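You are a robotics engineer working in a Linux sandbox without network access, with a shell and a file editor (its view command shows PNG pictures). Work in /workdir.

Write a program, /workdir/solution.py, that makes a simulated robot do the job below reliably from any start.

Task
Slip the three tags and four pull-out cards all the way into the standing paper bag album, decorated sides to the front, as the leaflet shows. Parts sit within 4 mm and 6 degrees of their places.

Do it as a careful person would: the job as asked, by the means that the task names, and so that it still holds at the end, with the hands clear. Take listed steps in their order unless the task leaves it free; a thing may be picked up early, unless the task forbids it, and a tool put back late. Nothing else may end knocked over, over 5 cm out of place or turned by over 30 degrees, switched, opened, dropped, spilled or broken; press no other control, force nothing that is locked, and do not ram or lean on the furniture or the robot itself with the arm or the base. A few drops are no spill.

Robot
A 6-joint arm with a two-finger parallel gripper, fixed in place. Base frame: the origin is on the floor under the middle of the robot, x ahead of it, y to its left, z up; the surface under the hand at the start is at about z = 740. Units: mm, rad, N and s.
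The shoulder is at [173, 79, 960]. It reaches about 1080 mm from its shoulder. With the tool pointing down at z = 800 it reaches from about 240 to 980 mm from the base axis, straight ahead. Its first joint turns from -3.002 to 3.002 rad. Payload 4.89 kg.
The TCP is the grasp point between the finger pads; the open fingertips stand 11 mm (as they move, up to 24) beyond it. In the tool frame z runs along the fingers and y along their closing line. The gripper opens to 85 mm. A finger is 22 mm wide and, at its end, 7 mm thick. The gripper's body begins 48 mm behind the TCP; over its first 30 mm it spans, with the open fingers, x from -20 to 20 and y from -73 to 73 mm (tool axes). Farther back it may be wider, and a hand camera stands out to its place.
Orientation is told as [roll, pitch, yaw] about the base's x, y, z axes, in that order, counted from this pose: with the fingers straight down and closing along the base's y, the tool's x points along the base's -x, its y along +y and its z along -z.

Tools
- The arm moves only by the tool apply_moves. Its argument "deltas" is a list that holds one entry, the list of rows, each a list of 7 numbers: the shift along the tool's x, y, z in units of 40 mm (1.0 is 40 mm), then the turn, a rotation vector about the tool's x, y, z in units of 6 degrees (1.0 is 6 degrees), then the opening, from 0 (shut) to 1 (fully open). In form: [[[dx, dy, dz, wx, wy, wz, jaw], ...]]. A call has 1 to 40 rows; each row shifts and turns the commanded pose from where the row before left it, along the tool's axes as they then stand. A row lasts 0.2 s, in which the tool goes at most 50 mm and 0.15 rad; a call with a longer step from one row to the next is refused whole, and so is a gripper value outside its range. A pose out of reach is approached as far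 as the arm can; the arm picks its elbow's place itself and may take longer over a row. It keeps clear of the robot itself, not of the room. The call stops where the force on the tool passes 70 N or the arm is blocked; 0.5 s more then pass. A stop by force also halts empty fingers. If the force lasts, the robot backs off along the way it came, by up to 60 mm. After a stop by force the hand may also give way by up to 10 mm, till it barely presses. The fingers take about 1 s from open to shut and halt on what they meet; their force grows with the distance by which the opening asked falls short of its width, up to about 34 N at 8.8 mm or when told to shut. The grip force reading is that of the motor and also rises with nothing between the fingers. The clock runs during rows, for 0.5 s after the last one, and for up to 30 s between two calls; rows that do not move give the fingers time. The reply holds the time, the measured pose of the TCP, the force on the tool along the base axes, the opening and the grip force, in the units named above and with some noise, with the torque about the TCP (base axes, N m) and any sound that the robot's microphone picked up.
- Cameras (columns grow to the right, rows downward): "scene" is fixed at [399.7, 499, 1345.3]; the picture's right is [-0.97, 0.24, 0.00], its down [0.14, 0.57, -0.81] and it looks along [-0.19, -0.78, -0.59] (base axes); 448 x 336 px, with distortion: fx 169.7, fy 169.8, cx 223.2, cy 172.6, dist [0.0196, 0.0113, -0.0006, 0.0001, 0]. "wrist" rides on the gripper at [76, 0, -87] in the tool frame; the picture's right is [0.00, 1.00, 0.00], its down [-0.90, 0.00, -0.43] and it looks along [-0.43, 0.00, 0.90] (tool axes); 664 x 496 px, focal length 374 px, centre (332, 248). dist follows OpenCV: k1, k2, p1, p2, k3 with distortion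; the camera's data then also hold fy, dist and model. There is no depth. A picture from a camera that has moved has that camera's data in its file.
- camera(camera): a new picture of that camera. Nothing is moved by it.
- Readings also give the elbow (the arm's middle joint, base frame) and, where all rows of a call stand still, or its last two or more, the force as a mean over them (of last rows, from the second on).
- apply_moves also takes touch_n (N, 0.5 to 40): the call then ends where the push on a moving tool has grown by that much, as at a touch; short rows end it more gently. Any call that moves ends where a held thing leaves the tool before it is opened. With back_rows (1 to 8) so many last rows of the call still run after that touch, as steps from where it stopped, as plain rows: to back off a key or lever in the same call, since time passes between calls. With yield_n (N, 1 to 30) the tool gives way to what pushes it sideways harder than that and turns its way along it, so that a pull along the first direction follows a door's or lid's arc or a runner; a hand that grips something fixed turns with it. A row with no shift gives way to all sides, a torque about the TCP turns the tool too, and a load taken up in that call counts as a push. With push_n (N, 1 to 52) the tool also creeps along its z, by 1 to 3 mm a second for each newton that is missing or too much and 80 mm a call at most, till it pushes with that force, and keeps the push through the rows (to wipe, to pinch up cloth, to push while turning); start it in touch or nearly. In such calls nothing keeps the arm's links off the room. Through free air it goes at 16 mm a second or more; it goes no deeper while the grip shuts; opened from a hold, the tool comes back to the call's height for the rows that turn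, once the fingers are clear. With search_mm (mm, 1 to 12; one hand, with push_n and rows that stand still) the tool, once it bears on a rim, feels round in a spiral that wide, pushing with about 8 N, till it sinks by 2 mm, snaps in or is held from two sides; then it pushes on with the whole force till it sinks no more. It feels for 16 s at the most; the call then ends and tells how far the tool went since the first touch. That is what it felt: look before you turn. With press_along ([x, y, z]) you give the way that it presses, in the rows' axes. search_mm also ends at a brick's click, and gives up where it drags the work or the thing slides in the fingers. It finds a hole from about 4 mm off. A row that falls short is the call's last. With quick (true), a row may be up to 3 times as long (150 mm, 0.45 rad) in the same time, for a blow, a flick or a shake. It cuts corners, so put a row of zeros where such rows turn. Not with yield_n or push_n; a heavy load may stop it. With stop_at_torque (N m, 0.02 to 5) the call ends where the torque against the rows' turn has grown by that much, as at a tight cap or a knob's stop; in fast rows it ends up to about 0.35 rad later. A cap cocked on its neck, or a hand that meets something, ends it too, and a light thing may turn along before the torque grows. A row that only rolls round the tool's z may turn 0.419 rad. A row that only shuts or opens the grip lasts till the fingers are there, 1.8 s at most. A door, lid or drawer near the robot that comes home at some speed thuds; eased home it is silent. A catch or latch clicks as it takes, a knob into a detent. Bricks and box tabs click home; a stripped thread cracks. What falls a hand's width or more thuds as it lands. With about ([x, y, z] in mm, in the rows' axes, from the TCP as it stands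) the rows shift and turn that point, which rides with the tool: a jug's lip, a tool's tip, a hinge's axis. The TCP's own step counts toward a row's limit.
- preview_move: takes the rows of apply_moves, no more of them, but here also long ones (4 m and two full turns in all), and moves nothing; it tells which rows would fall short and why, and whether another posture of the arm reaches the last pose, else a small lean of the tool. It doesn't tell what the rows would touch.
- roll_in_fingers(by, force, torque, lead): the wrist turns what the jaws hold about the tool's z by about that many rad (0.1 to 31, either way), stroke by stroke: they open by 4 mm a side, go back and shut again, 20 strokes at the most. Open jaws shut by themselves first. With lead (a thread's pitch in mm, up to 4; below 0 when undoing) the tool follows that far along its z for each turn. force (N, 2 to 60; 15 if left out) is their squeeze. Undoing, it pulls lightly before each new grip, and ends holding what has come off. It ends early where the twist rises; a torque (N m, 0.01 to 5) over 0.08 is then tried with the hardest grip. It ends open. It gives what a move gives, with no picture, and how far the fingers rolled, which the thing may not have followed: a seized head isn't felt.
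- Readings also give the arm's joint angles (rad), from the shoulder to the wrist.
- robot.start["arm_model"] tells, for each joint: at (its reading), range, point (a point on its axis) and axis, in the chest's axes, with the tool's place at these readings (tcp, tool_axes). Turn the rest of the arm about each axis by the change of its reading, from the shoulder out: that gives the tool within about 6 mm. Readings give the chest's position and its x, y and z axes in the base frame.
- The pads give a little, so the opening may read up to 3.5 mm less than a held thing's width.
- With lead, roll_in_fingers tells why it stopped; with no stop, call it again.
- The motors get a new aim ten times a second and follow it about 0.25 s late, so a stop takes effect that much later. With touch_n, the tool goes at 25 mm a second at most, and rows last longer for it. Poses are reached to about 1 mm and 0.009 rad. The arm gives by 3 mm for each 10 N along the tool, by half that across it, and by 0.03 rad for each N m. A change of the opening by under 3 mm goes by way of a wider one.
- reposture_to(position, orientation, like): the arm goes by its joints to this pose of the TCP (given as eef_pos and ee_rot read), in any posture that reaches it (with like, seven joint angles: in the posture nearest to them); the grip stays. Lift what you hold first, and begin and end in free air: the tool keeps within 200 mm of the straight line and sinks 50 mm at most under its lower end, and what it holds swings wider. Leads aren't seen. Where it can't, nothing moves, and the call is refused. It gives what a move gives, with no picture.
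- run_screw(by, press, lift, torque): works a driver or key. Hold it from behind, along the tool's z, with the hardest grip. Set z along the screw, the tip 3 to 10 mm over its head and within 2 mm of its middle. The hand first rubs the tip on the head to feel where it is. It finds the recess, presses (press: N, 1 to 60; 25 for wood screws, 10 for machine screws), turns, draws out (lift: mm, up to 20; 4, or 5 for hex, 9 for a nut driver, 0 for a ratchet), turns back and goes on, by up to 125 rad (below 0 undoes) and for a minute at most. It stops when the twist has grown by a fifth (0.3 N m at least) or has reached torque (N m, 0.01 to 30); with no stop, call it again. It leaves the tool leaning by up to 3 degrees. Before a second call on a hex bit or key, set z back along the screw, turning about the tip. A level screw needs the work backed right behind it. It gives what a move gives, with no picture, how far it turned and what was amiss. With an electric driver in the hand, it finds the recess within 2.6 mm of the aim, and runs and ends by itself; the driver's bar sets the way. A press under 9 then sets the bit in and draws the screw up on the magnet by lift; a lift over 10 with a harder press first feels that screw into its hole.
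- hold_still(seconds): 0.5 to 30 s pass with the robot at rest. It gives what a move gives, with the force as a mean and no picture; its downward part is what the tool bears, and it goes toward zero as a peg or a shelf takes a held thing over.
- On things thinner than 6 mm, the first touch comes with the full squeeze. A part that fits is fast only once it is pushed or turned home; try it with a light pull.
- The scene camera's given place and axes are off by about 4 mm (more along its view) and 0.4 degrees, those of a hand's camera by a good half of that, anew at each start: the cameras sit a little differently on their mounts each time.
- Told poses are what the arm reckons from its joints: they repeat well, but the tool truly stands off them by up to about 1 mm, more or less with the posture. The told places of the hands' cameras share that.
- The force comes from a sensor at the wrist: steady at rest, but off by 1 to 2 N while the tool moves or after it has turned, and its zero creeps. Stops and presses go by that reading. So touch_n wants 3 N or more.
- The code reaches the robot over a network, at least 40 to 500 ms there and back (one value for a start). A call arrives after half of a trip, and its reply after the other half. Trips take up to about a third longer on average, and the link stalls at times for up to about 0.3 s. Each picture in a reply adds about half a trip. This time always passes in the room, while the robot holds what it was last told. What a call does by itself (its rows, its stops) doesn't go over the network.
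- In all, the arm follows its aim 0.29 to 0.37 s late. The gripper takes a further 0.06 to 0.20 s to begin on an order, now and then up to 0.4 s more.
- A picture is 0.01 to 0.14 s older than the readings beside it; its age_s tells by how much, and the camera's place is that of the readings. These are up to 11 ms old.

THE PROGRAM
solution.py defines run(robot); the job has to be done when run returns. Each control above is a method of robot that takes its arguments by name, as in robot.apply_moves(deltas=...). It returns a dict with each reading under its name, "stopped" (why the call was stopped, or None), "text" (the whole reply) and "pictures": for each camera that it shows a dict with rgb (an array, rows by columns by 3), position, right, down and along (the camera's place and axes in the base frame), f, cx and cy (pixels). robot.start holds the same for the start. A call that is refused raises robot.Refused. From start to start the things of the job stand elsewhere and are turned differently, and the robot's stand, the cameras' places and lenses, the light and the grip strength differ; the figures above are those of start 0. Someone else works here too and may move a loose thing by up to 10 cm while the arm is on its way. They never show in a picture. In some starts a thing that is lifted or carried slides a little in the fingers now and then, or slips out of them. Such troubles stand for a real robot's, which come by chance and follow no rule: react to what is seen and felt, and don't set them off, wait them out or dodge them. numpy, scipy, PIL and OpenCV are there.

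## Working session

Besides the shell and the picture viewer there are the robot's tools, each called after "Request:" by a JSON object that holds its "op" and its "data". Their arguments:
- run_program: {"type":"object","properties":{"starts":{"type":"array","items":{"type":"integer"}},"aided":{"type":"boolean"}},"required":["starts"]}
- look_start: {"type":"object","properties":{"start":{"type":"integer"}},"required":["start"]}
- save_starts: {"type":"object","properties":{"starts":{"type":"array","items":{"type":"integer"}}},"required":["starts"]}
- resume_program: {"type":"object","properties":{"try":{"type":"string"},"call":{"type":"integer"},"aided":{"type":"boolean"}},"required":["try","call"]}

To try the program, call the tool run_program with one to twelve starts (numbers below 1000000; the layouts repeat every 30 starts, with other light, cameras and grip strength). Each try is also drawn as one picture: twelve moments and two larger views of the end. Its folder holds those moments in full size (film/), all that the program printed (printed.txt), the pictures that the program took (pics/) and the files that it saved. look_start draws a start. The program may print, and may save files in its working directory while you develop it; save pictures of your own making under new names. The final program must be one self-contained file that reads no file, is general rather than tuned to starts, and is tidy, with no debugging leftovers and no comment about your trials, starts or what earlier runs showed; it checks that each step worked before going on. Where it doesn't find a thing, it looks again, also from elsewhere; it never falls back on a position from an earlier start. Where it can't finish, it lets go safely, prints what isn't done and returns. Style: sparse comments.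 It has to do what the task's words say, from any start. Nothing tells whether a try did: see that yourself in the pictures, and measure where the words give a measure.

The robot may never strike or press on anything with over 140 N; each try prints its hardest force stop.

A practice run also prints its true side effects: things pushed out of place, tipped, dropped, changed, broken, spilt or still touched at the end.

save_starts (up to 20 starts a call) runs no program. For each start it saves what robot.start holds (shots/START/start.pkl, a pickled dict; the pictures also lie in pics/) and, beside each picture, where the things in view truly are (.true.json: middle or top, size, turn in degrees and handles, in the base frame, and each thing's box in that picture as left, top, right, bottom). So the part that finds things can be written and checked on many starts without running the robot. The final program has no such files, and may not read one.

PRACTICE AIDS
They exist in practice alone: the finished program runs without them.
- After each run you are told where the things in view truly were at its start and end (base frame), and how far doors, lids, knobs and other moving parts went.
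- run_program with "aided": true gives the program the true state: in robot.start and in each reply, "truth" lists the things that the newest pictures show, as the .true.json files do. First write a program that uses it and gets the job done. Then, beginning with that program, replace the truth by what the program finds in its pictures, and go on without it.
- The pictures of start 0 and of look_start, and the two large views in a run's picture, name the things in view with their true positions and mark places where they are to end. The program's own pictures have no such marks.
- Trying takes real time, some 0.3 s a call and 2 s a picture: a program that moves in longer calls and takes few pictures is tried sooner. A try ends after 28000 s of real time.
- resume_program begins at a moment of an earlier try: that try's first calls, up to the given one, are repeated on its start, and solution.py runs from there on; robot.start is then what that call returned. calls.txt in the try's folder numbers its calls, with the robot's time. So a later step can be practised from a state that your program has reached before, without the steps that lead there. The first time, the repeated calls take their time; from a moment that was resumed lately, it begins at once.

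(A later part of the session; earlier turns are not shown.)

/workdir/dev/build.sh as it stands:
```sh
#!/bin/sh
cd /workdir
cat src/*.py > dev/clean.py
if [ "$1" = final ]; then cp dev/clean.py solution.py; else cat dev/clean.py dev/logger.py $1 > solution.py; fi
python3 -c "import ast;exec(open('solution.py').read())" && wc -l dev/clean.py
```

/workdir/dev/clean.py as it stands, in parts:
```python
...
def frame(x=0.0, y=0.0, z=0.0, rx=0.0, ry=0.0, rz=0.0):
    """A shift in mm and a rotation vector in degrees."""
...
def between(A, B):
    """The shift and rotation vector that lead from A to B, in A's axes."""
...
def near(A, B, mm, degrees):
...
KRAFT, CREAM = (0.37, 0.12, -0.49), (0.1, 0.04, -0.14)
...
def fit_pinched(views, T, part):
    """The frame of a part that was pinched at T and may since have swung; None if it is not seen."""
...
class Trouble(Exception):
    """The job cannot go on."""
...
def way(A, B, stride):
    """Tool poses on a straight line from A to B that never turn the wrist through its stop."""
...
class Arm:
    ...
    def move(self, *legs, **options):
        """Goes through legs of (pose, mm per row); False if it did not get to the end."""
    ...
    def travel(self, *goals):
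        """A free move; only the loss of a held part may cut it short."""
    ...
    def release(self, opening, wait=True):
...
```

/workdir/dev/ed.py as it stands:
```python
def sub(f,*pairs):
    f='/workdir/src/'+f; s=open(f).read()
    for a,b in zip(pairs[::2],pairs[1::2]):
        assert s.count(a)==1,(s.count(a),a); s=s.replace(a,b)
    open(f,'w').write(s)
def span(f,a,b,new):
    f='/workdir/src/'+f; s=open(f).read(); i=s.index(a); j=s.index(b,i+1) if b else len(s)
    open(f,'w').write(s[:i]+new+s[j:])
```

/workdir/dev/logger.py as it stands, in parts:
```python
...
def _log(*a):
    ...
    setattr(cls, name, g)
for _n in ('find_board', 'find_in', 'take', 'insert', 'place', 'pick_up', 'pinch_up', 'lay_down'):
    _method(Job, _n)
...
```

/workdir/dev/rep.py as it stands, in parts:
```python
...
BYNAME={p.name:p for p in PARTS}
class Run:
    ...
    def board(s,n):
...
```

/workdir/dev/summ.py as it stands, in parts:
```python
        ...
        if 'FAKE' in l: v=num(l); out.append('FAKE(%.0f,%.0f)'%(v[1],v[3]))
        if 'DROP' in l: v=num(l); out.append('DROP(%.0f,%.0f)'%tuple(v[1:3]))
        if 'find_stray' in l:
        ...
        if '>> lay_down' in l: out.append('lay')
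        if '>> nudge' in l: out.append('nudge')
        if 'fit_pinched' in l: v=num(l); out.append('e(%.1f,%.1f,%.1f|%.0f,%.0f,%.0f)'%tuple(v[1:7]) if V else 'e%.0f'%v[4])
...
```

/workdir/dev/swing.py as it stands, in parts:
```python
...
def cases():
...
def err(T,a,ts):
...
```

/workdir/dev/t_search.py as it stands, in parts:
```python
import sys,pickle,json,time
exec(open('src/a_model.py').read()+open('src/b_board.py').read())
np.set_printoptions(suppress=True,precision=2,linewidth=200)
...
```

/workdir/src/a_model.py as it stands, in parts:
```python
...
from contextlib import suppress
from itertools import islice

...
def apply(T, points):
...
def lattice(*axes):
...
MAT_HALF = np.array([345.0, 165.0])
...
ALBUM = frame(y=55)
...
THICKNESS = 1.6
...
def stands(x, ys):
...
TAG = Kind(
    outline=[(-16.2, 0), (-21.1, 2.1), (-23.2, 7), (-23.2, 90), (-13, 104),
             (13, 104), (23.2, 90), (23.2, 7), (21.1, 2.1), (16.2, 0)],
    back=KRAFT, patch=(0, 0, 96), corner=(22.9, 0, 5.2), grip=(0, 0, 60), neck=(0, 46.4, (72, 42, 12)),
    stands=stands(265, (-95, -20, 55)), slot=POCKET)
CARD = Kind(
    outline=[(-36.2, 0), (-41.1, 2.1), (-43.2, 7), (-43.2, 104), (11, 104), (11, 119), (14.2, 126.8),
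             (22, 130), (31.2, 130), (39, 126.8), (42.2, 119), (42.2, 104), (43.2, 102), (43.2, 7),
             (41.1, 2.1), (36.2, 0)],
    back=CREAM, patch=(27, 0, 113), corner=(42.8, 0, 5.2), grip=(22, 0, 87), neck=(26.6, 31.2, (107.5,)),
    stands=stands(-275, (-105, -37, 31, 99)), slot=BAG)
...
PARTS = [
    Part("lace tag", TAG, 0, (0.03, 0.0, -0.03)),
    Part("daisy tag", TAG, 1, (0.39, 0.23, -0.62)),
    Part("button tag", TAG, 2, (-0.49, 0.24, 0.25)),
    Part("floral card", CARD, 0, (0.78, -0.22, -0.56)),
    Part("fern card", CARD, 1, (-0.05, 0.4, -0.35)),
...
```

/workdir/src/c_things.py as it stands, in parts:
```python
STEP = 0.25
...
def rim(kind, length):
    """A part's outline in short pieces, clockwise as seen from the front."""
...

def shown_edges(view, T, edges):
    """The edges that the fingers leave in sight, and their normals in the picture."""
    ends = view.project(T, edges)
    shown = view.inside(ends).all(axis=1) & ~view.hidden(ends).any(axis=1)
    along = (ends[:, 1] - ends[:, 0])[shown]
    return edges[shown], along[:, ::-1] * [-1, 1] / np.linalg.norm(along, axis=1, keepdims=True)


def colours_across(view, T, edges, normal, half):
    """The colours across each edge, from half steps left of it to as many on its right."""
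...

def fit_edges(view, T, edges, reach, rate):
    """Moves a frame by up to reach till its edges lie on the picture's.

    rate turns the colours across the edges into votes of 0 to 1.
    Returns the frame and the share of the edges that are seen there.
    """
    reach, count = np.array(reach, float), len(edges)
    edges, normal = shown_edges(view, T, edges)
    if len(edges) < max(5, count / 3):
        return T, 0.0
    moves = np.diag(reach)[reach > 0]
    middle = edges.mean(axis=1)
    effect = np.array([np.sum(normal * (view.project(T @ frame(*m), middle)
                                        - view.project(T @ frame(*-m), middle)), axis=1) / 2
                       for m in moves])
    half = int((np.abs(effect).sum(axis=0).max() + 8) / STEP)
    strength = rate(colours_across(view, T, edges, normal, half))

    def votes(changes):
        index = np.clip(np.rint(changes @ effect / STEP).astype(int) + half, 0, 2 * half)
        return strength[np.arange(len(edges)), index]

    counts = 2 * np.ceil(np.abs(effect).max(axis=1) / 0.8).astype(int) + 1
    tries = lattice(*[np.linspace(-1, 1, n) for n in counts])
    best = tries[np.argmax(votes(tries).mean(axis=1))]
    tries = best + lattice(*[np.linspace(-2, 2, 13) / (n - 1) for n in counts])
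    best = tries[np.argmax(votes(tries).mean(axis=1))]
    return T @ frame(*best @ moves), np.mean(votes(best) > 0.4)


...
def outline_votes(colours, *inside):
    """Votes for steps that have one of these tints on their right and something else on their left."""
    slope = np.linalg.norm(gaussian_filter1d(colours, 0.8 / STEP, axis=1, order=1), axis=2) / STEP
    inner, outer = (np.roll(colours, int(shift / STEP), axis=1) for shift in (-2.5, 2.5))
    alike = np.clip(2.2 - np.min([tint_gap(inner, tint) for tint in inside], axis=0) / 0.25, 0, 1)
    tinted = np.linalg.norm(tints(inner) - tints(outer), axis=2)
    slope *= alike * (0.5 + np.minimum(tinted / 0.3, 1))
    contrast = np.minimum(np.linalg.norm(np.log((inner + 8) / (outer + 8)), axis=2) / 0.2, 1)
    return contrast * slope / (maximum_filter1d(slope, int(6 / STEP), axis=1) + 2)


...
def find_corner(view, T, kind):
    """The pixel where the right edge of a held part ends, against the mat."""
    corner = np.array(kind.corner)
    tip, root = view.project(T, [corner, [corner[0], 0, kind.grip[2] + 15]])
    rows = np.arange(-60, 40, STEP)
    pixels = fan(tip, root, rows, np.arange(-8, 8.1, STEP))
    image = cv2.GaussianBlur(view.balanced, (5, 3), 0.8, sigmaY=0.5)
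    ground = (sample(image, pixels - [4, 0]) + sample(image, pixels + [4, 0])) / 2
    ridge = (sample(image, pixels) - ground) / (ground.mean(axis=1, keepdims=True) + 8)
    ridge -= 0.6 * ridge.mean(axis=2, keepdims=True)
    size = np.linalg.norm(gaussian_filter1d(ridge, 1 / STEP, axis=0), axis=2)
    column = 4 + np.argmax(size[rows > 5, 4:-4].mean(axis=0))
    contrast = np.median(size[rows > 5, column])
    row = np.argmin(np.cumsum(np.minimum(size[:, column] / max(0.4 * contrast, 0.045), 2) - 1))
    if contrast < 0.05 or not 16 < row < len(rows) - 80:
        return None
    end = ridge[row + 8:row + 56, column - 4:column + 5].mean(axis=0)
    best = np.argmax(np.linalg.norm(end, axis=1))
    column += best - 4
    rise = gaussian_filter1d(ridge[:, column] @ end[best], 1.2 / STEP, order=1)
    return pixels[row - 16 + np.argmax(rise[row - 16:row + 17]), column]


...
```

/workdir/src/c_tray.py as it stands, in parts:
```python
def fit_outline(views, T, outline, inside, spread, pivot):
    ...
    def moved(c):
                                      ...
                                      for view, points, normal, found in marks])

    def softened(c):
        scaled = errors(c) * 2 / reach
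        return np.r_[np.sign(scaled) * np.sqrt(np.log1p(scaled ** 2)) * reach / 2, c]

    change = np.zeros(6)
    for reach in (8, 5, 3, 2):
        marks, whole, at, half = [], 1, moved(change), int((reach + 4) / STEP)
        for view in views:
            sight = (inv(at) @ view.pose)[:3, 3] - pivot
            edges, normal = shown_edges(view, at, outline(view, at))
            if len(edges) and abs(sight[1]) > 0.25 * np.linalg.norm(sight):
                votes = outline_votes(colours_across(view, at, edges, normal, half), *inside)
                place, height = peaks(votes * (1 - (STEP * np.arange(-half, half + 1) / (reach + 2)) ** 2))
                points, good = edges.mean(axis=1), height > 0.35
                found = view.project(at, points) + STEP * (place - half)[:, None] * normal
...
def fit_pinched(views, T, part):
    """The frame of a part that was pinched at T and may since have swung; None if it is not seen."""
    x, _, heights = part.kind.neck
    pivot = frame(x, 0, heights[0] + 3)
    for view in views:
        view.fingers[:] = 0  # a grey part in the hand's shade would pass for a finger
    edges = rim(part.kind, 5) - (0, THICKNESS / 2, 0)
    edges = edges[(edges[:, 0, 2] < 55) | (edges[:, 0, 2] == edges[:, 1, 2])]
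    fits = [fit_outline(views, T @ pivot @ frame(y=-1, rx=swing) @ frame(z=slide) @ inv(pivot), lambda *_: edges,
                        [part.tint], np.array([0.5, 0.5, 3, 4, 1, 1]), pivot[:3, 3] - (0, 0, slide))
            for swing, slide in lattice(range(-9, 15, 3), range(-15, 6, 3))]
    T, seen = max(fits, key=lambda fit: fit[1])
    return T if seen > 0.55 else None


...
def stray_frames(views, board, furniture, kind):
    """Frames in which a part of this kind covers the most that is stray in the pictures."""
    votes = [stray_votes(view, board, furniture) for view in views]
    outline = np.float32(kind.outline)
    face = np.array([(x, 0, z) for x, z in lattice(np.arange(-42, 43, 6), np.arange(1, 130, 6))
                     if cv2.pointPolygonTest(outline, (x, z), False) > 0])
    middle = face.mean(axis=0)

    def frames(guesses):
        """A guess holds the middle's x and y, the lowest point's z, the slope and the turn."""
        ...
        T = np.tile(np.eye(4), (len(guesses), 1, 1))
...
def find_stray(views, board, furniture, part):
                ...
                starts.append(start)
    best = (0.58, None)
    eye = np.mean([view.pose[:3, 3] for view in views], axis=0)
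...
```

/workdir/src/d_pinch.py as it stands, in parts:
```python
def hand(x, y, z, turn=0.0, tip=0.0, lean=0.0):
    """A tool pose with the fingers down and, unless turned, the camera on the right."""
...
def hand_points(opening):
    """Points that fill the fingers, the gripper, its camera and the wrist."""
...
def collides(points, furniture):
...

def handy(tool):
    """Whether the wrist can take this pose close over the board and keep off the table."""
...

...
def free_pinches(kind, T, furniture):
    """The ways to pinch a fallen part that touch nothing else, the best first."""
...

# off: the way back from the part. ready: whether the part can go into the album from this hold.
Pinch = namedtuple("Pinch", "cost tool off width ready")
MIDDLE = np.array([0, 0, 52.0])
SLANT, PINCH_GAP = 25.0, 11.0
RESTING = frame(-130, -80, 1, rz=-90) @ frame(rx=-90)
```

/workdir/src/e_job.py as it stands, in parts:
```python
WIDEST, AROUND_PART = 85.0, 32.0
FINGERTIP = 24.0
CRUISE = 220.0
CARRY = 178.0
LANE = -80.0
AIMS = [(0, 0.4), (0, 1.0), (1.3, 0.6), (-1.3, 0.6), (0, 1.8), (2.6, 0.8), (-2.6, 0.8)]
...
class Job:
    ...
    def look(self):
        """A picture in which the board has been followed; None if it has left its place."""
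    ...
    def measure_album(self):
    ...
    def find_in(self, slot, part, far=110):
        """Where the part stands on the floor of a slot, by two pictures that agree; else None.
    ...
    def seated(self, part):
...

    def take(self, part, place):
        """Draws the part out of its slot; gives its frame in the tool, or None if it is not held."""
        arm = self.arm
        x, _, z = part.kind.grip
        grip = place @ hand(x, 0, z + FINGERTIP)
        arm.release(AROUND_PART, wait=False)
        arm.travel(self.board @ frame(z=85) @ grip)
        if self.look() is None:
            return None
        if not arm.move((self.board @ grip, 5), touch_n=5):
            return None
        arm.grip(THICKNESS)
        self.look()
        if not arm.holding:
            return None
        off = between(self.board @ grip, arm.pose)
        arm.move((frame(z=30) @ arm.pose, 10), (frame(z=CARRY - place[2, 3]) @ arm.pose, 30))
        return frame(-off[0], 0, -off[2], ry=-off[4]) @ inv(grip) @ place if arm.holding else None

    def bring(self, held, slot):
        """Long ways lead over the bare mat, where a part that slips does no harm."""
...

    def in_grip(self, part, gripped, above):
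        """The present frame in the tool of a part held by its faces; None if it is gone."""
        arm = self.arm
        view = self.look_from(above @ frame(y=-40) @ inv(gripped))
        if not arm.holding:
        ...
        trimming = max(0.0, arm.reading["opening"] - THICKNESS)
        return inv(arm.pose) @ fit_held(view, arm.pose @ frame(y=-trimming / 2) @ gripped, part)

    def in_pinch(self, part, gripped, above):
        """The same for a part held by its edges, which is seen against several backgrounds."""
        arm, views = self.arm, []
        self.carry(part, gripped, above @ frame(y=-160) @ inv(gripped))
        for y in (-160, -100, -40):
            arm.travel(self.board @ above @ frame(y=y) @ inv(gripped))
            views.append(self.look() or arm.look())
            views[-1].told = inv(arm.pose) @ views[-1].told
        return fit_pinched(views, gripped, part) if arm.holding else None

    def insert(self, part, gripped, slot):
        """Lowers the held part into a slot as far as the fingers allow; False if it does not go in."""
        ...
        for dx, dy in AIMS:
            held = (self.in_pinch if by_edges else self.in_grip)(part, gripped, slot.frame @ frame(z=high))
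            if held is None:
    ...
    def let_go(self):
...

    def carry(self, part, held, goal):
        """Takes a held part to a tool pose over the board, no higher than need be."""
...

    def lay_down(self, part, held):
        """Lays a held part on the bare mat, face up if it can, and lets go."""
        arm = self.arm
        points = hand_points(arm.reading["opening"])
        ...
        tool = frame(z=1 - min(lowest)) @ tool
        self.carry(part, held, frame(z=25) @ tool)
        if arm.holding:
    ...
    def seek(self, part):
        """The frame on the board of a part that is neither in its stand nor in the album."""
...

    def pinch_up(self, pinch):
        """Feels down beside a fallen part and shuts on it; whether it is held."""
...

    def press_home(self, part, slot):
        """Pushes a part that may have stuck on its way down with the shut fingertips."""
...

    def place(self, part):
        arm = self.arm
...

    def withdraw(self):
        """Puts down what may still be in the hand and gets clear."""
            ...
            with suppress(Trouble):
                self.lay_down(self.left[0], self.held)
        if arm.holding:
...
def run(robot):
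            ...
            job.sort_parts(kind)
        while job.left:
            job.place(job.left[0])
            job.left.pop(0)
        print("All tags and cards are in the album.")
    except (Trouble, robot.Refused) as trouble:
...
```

```bash
cd /workdir && cat > /tmp/a.py <<'E'
__name__='x'; exec(open('/workdir/dev/swing.py').read())
fo=fit_outline
for name,a,ts in cases():
    if ' 73' in name or ' 78 l' in name:
      for extra in ([],[KRAFT]):
        F=[]
        def fit_outline(v,T,o,i,s,p):
            F.append(fo(v,T,o,i+extra,s,p)); return F[-1]
        fit_pinched(*a); F.sort(key=lambda f:-f[1]); shown=[]
        for T,s in F:
            if len(shown)<5 and not any(near(T,o,1.5,1.5) for o in shown): shown.append(T); print(name,len(extra),round(s,2),err(T,a,ts),between(a[1]@frame(z=75),T@frame(z=75)).round(1))
E
python3 /tmp/a.py
```

```text
02434  73 lace 0 0.67 [-0.  -7.5  7.3 -5.4  0.9] [ -0.2  -1.1 -14.    4.1  -0.7  -2.4]
02434  73 lace 0 0.67 [ 0.3 -4.6  3.2 -3.5  0.5] [ -0.6  -2.  -10.1   2.3  -0.7  -2. ]
02434  73 lace 0 0.64 [ 0.7 -0.5 -1.7 -0.6  0.2] [-1.  -2.4 -5.2 -0.6 -0.5 -1.7]
02434  73 lace 0 0.6 [ 0.6  4.4 -6.9  3.8  0.9] [-0.5 -1.  -0.  -5.   0.3 -2.4]
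02434  73 lace 0 0.6 [ 0.6  0.1 -2.6 -0.4 -0.7] [-0.3 -2.7 -4.3 -0.8  0.8 -0.8]
02434  73 lace 1 0.74 [ 0.1  0.3 -2.6 -0.8 -0. ] [-0.1 -3.5 -4.3 -0.4  0.1 -1.4]
02434  73 lace 1 0.73 [ 0.2  4.2 -6.6  2.9  0.2] [-0.1 -2.1 -0.2 -4.1  0.4 -1.7]
02434  73 lace 1 0.69 [-0.6 -7.9  7.7 -5.1  1.2] [  0.5  -0.3 -14.3   3.9  -0.7  -2.6]
02434  73 lace 1 0.67 [ -1.6 -21.4   7.6 -14.1   1.5] [  1.2   2.3 -12.9  12.9  -2.3  -2.8]
02434  73 lace 1 0.65 [ -1.4 -18.7   2.9 -12.6   1.2] [ 0.9  0.5 -8.7 11.4 -1.9 -2.5]
02434  78 lace 0 0.65 [ 0.7  3.6 -6.   3.3  0.8] [-0.5 -1.2 -0.8 -4.3  0.3 -2.1]
02434  78 lace 0 0.62 [ 0.9 -0.6 -1.5 -0.4  0.1] [-0.9 -2.3 -5.2 -0.6 -0.1 -1.4]
02434  78 lace 0 0.61 [  0.6   0.7 -19.4   0.4  -0.7] [ 0.1 -2.1 12.7 -1.4  0.9 -0.6]
02434  78 lace 0 0.61 [ 0.6 -4.8  3.6 -3.3  1.1] [ -0.9  -1.7 -10.3   2.2  -1.1  -2.3]
02434  78 lace 0 0.57 [ 0.3 -7.4  7.3 -5.2  1.1] [ -0.5  -1.3 -13.9   4.1  -1.1  -2.3]
02434  78 lace 1 0.73 [ 0.4  4.8 -7.1  3.9  0.5] [-0.2 -1.5  0.4 -4.9  0.4 -1.8]
02434  78 lace 1 0.71 [ 0.3  3.6 -5.9  2.7  0.2] [-0.1 -2.1 -0.8 -3.7  0.4 -1.5]
02434  78 lace 1 0.71 [-0.6 -7.9  7.8 -4.9  1.4] [  0.6  -0.4 -14.3   3.9  -0.5  -2.6]
02434  78 lace 1 0.71 [ 0.3  0.3 -2.4 -0.6 -0.4] [-0.2 -3.5 -4.3 -0.4  0.1 -0.9]
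02434  78 lace 1 0.69 [-0.2 -4.5  3.3 -3.4  0.6] [  0.2  -2.2 -10.    2.4  -0.3  -1.9]
```

```bash
cd /workdir && cat > /tmp/e.py <<'E'
exec(open('/workdir/dev/ed.py').read())
sub('c_tray.py','''    T, seen = max(fits, key=lambda fit: fit[1])
''','''    T, seen = max(fits, key=lambda fit: fit[1] * sum(contrast(view, fit[0], edges) for view in views))
''','[part.tint], np.array([0.5, 0.5','[part.tint, KRAFT], np.array([0.5, 0.5')
sub('c_things.py','''def fit_edges(''','''def contrast(view, T, edges):
    light = np.log(colours_across(view, T, *shown_edges(view, T, edges), int(3 / STEP)) + 8)
    return np.abs(light[:, 0] - light[:, -1]).sum()


def fit_edges(''','''    contrast = np.minimum(np.linalg.norm(np.log((inner + 8) / (outer + 8)), axis=2) / 0.2, 1)
    return contrast * slope''','''    distinct = np.minimum(np.linalg.norm(np.log((inner + 8) / (outer + 8)), axis=2) / 0.2, 1)
    return distinct * slope''','    contrast = np.median(size','    usual = np.median(size','0.4 * contrast','0.4 * usual','if contrast < 0.05','if usual < 0.05')
E
python3 /tmp/e.py; dev/build.sh; python3 dev/swing.py | grep -v "dott\|fern"; python3 dev/case.py 024_31:58 024_37:99 024_41:135 024_41:104
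```

```text
1173 dev/clean.py
023t3  47 butt [ 0.4 -0.9 -0.3  0.5  0.1]
02432  65 butt [-0.1 -0.6 -1.   0.2 -0. ]
02432  90 flor [-0.   0.1 -1.2  0.2 -0.2]
02432 241 stri [-0.1 -0.3 -1.1 -0.4 -0.1]
02433  43 lace [ 0.5 -0.2 -0.6 -0.  -0. ]
02434  43 lace [ 0.   0.3 -2.8 -1.4  0. ]
02434  68 lace [ 0.1 -0.1 -2.7 -1.7 -1.8]
02434  73 lace [ 0.1  0.3 -2.6 -0.8 -0. ]
02434  78 lace [ 0.3  0.3 -2.4 -0.6 -0.4]
02435  65 butt [-0.3  0.4 -0.7 -0.7  0.2]
02435  97 flor [-0.8  1.  -1.  -0.4  0. ]
02437  78 butt [-0.2 -0.4 -1.3 -0.6 -0.2]
02441  69 flor [-0.9 -0.3 -0.7 -0.7  0. ]
[0.4  0.45 1.52 0.67 0.49] [-0.15 -0.06 -1.33 -0.38 -0.21]
024_31:58 floral card [-421.   68.  -17.] {'yaw': 71.0, 'tilt': 0, 'foot_top_z': [741.0, 743.0]} None
024_37:99 floral card [-401.  -48.   -8.] {'yaw': 146.0, 'tilt': 172, 'foot_top_z': [740.0, 762.0]} [-397.  -21.   42.]
024_41:135 dotted card [-138.   -4.   12.] {'yaw': -91.0, 'tilt': 9, 'foot_top_z': [758.0, 782.0]} [-137.   -1.   12.]
024_41:104 fern card [-88. -80.   1.] {'yaw': 180.0, 'tilt': 0, 'foot_top_z': [758.0, 760.0]} None
```

View /tmp/o.png

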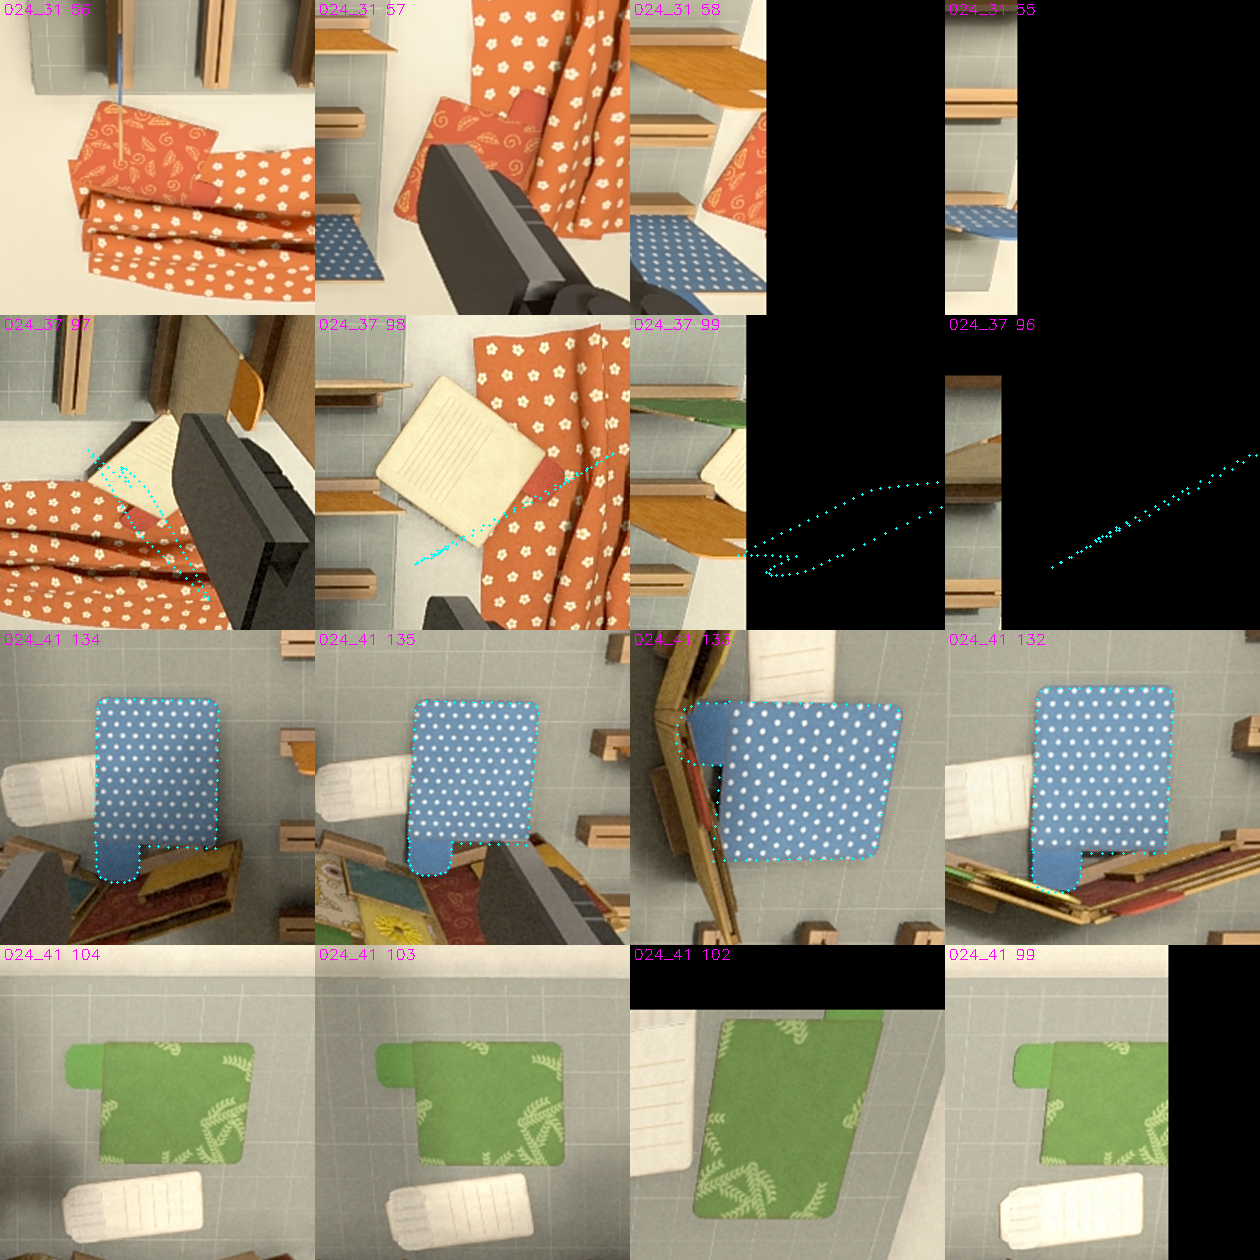

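```bash
cd /workdir && cp -r src src_v24 && cat > /tmp/e.py <<'E'
exec(open('/workdir/dev/ed.py').read())
sub('c_things.py','''def shown_edges(''','''def face_points(kind, step):
    outline = np.float32(kind.outline)
    return np.array([(x, 0, z) for x, z in lattice(np.arange(-42, 43, step), np.arange(1, 130, step))
                     if cv2.pointPolygonTest(outline, (x, z), False) > 0])


def shown_edges(''')
span('c_tray.py','    outline = np.float32(kind.outline)','    middle = face.mean','    face = face_points(kind, 6)\n')
sub('c_tray.py','[], 1, moved(change)','[], 400, moved(change)','seen > 0.55 else None','seen > 0.5 else None','best = (0.58, None)','best = (0.56, None)')
sub('d_pinch.py','''def handy(tool):''','''def upper_side(T):
    return T[:3, 1] * np.sign(T[2, 1])


def handy(tool):''','''# off: the way back''','''def free_drags(kind, T, furniture):
    """The ways to set the shut fingertips on a fallen part and draw it to where there is room.

    Each holds the tool's pose, the way back from the part and the shift.
    """
    up, sheet, edge = upper_side(T), apply(T, face_points(kind, 14)), apply(T, rim(kind, 12).mean(axis=1))
    middle = apply(T, MIDDLE)
    shifts = [apply(frame(rz=angle), (DRAG, 0, 0)) for angle in range(0, 360, 15)]
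    shifts = [shift for shift in shifts if np.all(np.abs(middle + shift)[:2] < MAT_HALF - 25) and not any(
        collides(edge + 4 * up + (0, 0, 4) + t * shift, furniture) for t in (0.4, 0.7, 1))]
    shifts.sort(key=lambda shift: np.linalg.norm(middle + shift - (np.clip(middle[0], -120, 120), LANE, 0)))
    touches = [(spot, np.eye(3)[2], 30) for spot in edge if up[2] < 0.6 and spot[2] > edge[:, 2].max() - 5]
    touches += [(spot, up, 2) for spot in sheet]
    touches.sort(key=lambda touch: np.linalg.norm(touch[0] - middle) - 10 * touch[2])
    tip, points = lattice((-11, 11), (-7, 7), [FINGERTIP]), hand_points(0)
    for (spot, off, breadth), shift, tilt, turn in product(touches, shifts[:8], (0, 20, 35), (0, 90, -90)):
        away = 3 * up + shift / DRAG
        tool = frame(rz=np.degrees(np.arctan2(away[1], away[0]))) @ hand(0, 0, 0, turn, lean=tilt)
        corners = apply(tool, tip)
        tool[:3, 3] = spot - corners[corners @ off < min(corners @ off) + breadth].mean(axis=0)
        if handy(tool) and abs(shift @ off) < DRAG * (0.2 + off[2]) and not any(
                collides(apply(tool, points) + 3 * off + t * shift, furniture) for t in (0, 0.3, 0.6, 1)):
            yield tool, off, shift


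# off: the way back''','SLANT, PINCH_GAP = 25.0, 11.0','SLANT, PINCH_GAP, DRAG = 25.0, 11.0, 60.0')
sub('a_model.py','import islice','import islice, product')
sub('e_job.py','CARRY = 178.0\n','LOW, CARRY = 60.0, 178.0\n',
"(frame(z=CARRY - place[2, 3]) @ arm.pose, 30))","(frame(z=LOW) @ arm.pose, 20))")
span('e_job.py','    def bring(','    def in_grip(','''    def clear(self, part, route):
        """Whether the hand and the held part touch nothing on a route of tool poses over the board."""
        half = part.kind.corner[0] + 6
        sheet = lattice(np.linspace(-half, half, 18), (-4, 0, 4), np.arange(-6, 110, 6))
        points = np.r_[hand_points(self.arm.reading["opening"]), apply(self.held, sheet)]
        furniture = self.furniture(part)
        return not any(collides(apply(T, points) - (0, 0, 8), furniture)
                       for a, b in zip(route, route[1:]) for T in way(a, b, 12))

    def bring(self, part, place):
        """Takes the part from its stand to its page, low over the bare mat where a fall does no harm."""
        x, y, page = place[0, 3], min(place[1, 3], 5), self.slot(part).frame[0, 3]
        spots = [place, frame(x, y), frame(x - np.sign(x) * (2 * part.kind.corner[0] + 15), y),
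                 frame(page, LANE, rx=-15)]
        for height in (LOW, CARRY):
            route = [frame(z=height) @ spot @ inv(self.held) for spot in spots]
            if self.clear(part, route):
                break
        self.arm.travel(*self.board @ route, self.board @ frame(z=CARRY - height) @ route[-1])

''')
span('e_job.py','    def carry(','    def lay_down(','''    def carry(self, part, goal):
        """Takes the held part to a tool pose over the board, no higher than need be."""
        start = inv(self.board) @ self.arm.pose
        for lift in range(25, 300, 45):
            route = [frame(z=lift) @ start, frame(z=max(0, start[2, 3] + lift - goal[2, 3])) @ goal]
            if self.clear(part, route):
                break
        self.arm.travel(*self.board @ route, self.board @ goal)

''')
sub('e_job.py','self.carry(part, gripped, above','self.carry(part, above','self.carry(part, held, frame','self.carry(part, frame',
'''    def lay_down(self, part, held):
        """Lays a held part on the bare mat, face up if it can, and lets go."""
        arm = self.arm''','''    def lay_down(self, part):
        """Lays the held part on the bare mat, face up if it can, and lets go."""
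        arm, held = self.arm, self.held''',
'def in_grip(self, part, gripped, above)','def in_grip(self, part, above)','above @ frame(y=-40) @ inv(gripped)','above @ frame(y=-40) @ inv(self.held)',
'frame(y=-trimming / 2) @ gripped','frame(y=-trimming / 2) @ self.held','def in_pinch(self, part, gripped, above)','def in_pinch(self, part, above)',
'frame(y=-160) @ inv(gripped)','frame(y=-160) @ inv(self.held)','frame(y=y) @ inv(gripped)','frame(y=y) @ inv(self.held)','fit_pinched(views, gripped, part)','fit_pinched(views, self.held, part)',
'def insert(self, part, gripped, slot)','def insert(self, part, slot)','(part, gripped, slot.frame @','(part, slot.frame @','self.lay_down(self.left[0], self.held)','self.lay_down(self.left[0])')
span('e_job.py','    def pinch_up(','    def press_home(','''    def hover(self, tool, off, opening):
        """Goes high over a pose; False if the arm could not lift a part from there."""
        self.arm.release(opening, wait=False)
        return self.arm.move((self.board @ frame(*12 * off[:2], max(170, CRUISE - tool[2, 3])) @ tool, 40))

    def feel_down(self, tool, off):
        """Goes down to a pose and on till it touches; False if something is in the way."""
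        def at(height):
            return self.board @ frame(*height * off) @ tool

        if not self.arm.move((at(12), 5), touch_n=5):
            return False
        self.arm.look()
        self.arm.move((at(4), 2), (at(-3), 0.7), touch_n=3)
        return True

    def pinch_up(self, pinch, side):
        """Shuts on a fallen part and eases it off what it rests on; whether it is held."""
        arm = self.arm
        if not self.feel_down(pinch.tool, pinch.off):
            return False
        arm.grip(pinch.width)
        if not arm.holding or arm.reading["opening"] > pinch.width + 3:
            return False
        arm.move((frame(*self.board[:3, :3] @ (10 * side + (0, 0, 3))) @ arm.pose, 4))
        return arm.holding

    def drag(self, part, T, skip):
        """Draws a fallen part out of a tight place; False if there is no way to."""
        arm = self.arm
        for tool, off, shift in islice(free_drags(part.kind, T, self.furniture(part)), skip, skip + 6):
            if self.hover(tool, off, 0):
                if self.feel_down(tool, off):
                    arm.move((frame(*self.board[:3, :3] @ shift) @ arm.pose, 3),
                             push_n=4, press_along=(-off @ tool[:3, :3]).tolist())
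                self.let_go()
                return True
        return False

    def pick_up(self, part):
        """Gets a fallen part into a hold from which it can go in, laying it out anew if need be."""
        misses = drags = 0
        for _ in range(14):
            T = self.seek(part)
            pinches = list(islice(free_pinches(part.kind, T, self.furniture(part)), 12))
            if misses > 2 and self.drag(part, T, 5 * drags):
                misses, drags = 0, drags + 1
                continue
            pinches = pinches[misses // 2:] + pinches[:misses // 2]
            pinch = next((p for p in pinches if self.hover(p.tool, p.off, p.width + PINCH_GAP)), None)
            if pinch is None:
                if misses > 2:
                    raise Trouble(f"the {part.name} lies where the fingers cannot get at it")
                misses = 3
                continue
            self.held = inv(pinch.tool) @ T
            if not self.pinch_up(pinch, upper_side(T)):
                misses += 1
                self.let_go()
            elif pinch.ready:
                return
            else:
                misses = drags = 0
                self.lay_down(part)
        raise Trouble(f"the {part.name} cannot be picked up")

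''')
span('e_job.py','    def place(','    def withdraw(','''    def put_in(self, part):
        """Puts the held part into the album; whether it then sits in its place."""
        slot = self.slot(part)
        inserted = self.insert(part, slot)
        if self.arm.holding and not inserted:
            self.lay_down(part)
            return False
        self.let_go()
        if self.seated(part):
            return True
        if inserted:
            self.press_home(part, slot)
        return inserted and self.seated(part)

    def place(self, part):
        """Gets a part into the album from wherever it is; whether it had to be picked up."""
        fallen = False
        for _ in range(8):
            self.measure_album()
            place = self.find_in(self.stands[part.name], part)
            if place is None:
                fallen = True
                self.pick_up(part)
            elif self.take(part, place):
                self.bring(part, place)
            if self.arm.holding and self.put_in(part):
                return fallen
            self.let_go()
        raise Trouble(f"the {part.name} does not go in")

    def fill_album(self):
        for _ in range(2 * len(PARTS)):
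            fallen = self.place(self.left[0])
            self.left.pop(0)
            if fallen:
                self.left = [part for part in PARTS if part in self.left or not self.seated(part)]
            if not self.left:
                return
        raise Trouble("the parts do not stay in the album")

''')
sub('e_job.py','''        while job.left:
            job.place(job.left[0])
            job.left.pop(0)
''','''        job.fill_album()
''')
span('e_job.py','    def take(','    def clear(','''    def take(self, part, place):
        """Draws the part out of its stand; whether it is held."""
        arm = self.arm
        x, _, z = part.kind.grip
        grip = place @ hand(x, 0, z + FINGERTIP)
        arm.release(AROUND_PART, wait=False)
        arm.travel(self.board @ frame(z=85) @ grip)
        if self.look() is None or not arm.move((self.board @ grip, 5), touch_n=5):
            return False
        arm.grip(THICKNESS)
        self.look()
        off = between(self.board @ grip, arm.pose)
        self.held = frame(-off[0], 0, -off[2], ry=-off[4]) @ inv(grip) @ place
        if arm.holding:
            arm.move((frame(z=30) @ arm.pose, 10), (frame(z=LOW) @ arm.pose, 20))
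        return arm.holding

''')
E
python3 /tmp/e.py; sed -i "s/'pinch_up', 'lay_down')/'pinch_up', 'lay_down', 'drag', 'press_home')/" dev/logger.py; sed -i "s/if '>> nudge' in l: out.append('nudge')/if '<< drag' in l or '>> press' in l: out.append(''.join(l.split()[3:5]).upper())/" dev/summ.py
cat > dev/drop.py <<'E'

# ---- development: let go of each part once on its way, to practise picking it up ----
import zlib
_D = dict(done=set(), rng=None)
_bring = Job.bring
def _bring2(self, part, place):
    arm, held, slot = self.arm, self.held, self.slot(part)
    if _D['rng'] is None: _D['rng'] = np.random.default_rng(zlib.crc32(np.asarray(arm.robot.start['pictures']['wrist']['rgb']).tobytes()))
    rng = _D['rng']
    if part.name in _D['done'] or rng.random() > (0.4 if part.kind is TAG else 0.8): return _bring(self, part, place)
    _D['done'].add(part.name)
    goals = []
    arm.travel = lambda *g: goals.extend(g)
    _bring(self, part, place)
    del arm.travel
    goals += [self.board @ slot.frame @ frame(0, y, CARRY - slot.frame[2, 3] - z) @ inv(held) for y, z in ((-40, 0), (-1, 15))]
    fine, legs = [arm.pose], [0]
    for k, g in enumerate(goals):
        w = way(fine[-1], g, 4); fine += w; legs += [k] * len(w)
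    i = rng.integers(1, len(fine))
    arm.move(*[(g, 40) for g in goals[:legs[i]] + [fine[i] @ held @ frame(z=100) @ frame(ry=rng.uniform(-8, 1) * (part.kind is CARD)) @ frame(z=-100) @ inv(held)]])
    _log('DROP', apply(inv(self.board) @ arm.pose @ held, (0, 0, 0)))
    arm.release(arm.reading['opening'] + 5); arm.grip(0)
Job.bring = _bring2
E
sed -i "s/'DROP(%.0f,%.0f)'%tuple(v\[1:3\])/'DROP(%.0f,%.0f,%.0f)'%tuple(v[1:4])/" dev/summ.py
dev/build.sh; cat > /tmp/a.py <<'E'
exec(open('/workdir/dev/rep.py').read())
import time
for d,n in (('024_start33',86),('024_start39',58),('024_start41',135),('020_start3',89),('024_start32',223)):
    r=Run('runs/'+d); c=[c for c in r.calls if c[0]=='find_stray' and c[1][0][-1][1]==n][0]; T=c[2]; p=BYNAME[c[1][3][1]]; t=time.time()
    L=list(islice(free_drags(p.kind,T,c[1][2]),16)); print(d,len(L),round(time.time()-t,1))
    for tool,off,shift in L[:11:5]: print('  ',apply(tool,(0,0,24)),tool[:3,2],off,shift)
# low routes
class A: reading=dict(opening=1.6); travel=lambda s,*g: print([apply(x@j.held,(0,0,0)).round().tolist() for x in g])
j=Job.__new__(Job); j.arm=A(); j.album=ALBUM; j.board=np.eye(4); j.left=list(PARTS)
j.stands=dict(zip([p.name for p in PARTS],[TAG.stands[i] for i in (0,2,1)]+[CARD.stands[i] for i in (2,0,3,1)]))
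for p in PARTS:
    j.held=inv(hand(p.kind.grip[0],0,p.kind.grip[2]+24)); j.bring(p,j.stands[p.name].frame); j.left.pop(0)
E
python3 /tmp/a.py
```

```text
1250 dev/clean.py
024_start33 16 0.7
   [-104.57   41.3    87.56] [-0.  0. -1.] [0. 0. 1.] [ -0. -60.   0.]
   [-104.57   41.3    87.56] [ 0.01  0.57 -0.82] [0. 0. 1.] [ -0. -60.   0.]
   [-104.57   41.3    87.56] [-0.02  0.34 -0.94] [0. 0. 1.] [ 15.53 -57.96   0.  ]
024_start39 16 0.9
   [-134.64   36.86   87.84] [-0.05  0.34 -0.94] [0. 0. 1.] [ 15.53 -57.96   0.  ]
   [-134.64   36.86   87.84] [-0.04  0.57 -0.82] [0. 0. 1.] [ -0. -60.   0.]
   [-134.64   36.86   87.84] [-0.11  0.56 -0.82] [0. 0. 1.] [ 30.   -51.96   0.  ]
024_start41 16 0.8
   [-134.27  -19.98   11.3 ] [-0. -0. -1.] [ 0.04 -0.15  0.99] [ 15.53 -57.96   0.  ]
   [-138.61   -3.82   15.32] [-0.15  0.55 -0.82] [ 0.04 -0.15  0.99] [ 15.53 -57.96   0.  ]
   [-137.86   -0.37   17.61] [-0.05  0.57 -0.82] [ 0.04 -0.15  0.99] [ -0. -60.   0.]
020_start3 16 0.8
   [238.6  -62.23  13.85] [-0.  0. -1.] [ 0.01 -0.33  0.95] [-57.96 -15.53   0.  ]
   [248.39 -55.81  13.85] [ 0.2   0.27 -0.94] [ 0.01 -0.33  0.95] [-57.96 -15.53   0.  ]
   [242.54 -61.93  13.85] [-0. -0. -1.] [ 0.01 -0.33  0.95] [-60.   0.   0.]
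024_start32 16 0.8
   [222.11 -58.6   20.5 ] [-0.  0. -1.] [-0.28 -0.01  0.96] [-57.96 -15.53   0.  ]
   [238.65 -56.03  24.52] [ 0.57  0.09 -0.82] [-0.28 -0.01  0.96] [-57.96 -15.53   0.  ]
   [241.99 -56.8   26.81] [ 0.57  0.01 -0.82] [-0.28 -0.01  0.96] [-60.   0.   0.]
[[265.0, -95.0, 60.0], [265.0, -95.0, 60.0], [204.0, -95.0, 60.0], [-166.0, -80.0, 60.0], [-166.0, -80.0, 178.0]]
[[265.0, 55.0, 60.0], [265.0, 5.0, 60.0], [204.0, 5.0, 60.0], [-69.0, -80.0, 60.0], [-69.0, -80.0, 178.0]]
[[265.0, -20.0, 60.0], [265.0, -20.0, 60.0], [204.0, -20.0, 60.0], [33.0, -80.0, 60.0], [33.0, -80.0, 178.0]]
[[-275.0, 31.0, 60.0], [-275.0, 5.0, 60.0], [-174.0, 5.0, 60.0], [-149.0, -80.0, 60.0], [-149.0, -80.0, 178.0]]
[[-275.0, -105.0, 60.0], [-275.0, -105.0, 60.0], [-174.0, -105.0, 60.0], [-50.0, -80.0, 60.0], [-50.0, -80.0, 178.0]]
[[-275.0, 99.0, 60.0], [-275.0, 5.0, 60.0], [-174.0, 5.0, 60.0], [50.0, -80.0, 60.0], [50.0, -80.0, 178.0]]
[[-275.0, -37.0, 60.0], [-275.0, -37.0, 60.0], [-174.0, -37.0, 60.0], [149.0, -80.0, 60.0], [149.0, -80.0, 178.0]]
```

```bash
cd /workdir && cat >> dev/drop.py <<'E'
_pu, _fp, _dg = Job.pick_up, free_pinches, Job.drag
def _pu2(self, part):
    _D['nopinch'] = _D['rng'].random() < 0.5
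    return _pu(self, part)
def _dg2(self, *a):
    _D['nopinch'] = False
    return _dg(self, *a)
def free_pinches(*a): return [] if _D['nopinch'] else _fp(*a)
Job.pick_up, Job.drag = _pu2, _dg2
E
dev/build.sh dev/drop.py; cat > dev/s.sh <<'E'
#!/bin/sh
cd /workdir; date; python3 dev/summ.py "runs/$1" -q | sed -E 's/#[0-9]+\[-(1[0-4]|9)[0-9],-[78][0-9] (up|DOWN) t[0-4] a-?[0-3]\]/R\2/g; s/ (ok|slip|no) / /g; s/ (ok|slip|no) / /g; s/got lay (T[0-9]+ )?RDOWN got lay (T[0-9]+ )?Rup got/FLIPGOT/g; s/got lay (T[0-9]+ )?Rup got/LAYGOT/g' | cut -c1-500
E
chmod +x dev/s.sh
```

```text
1250 dev/clean.py
```

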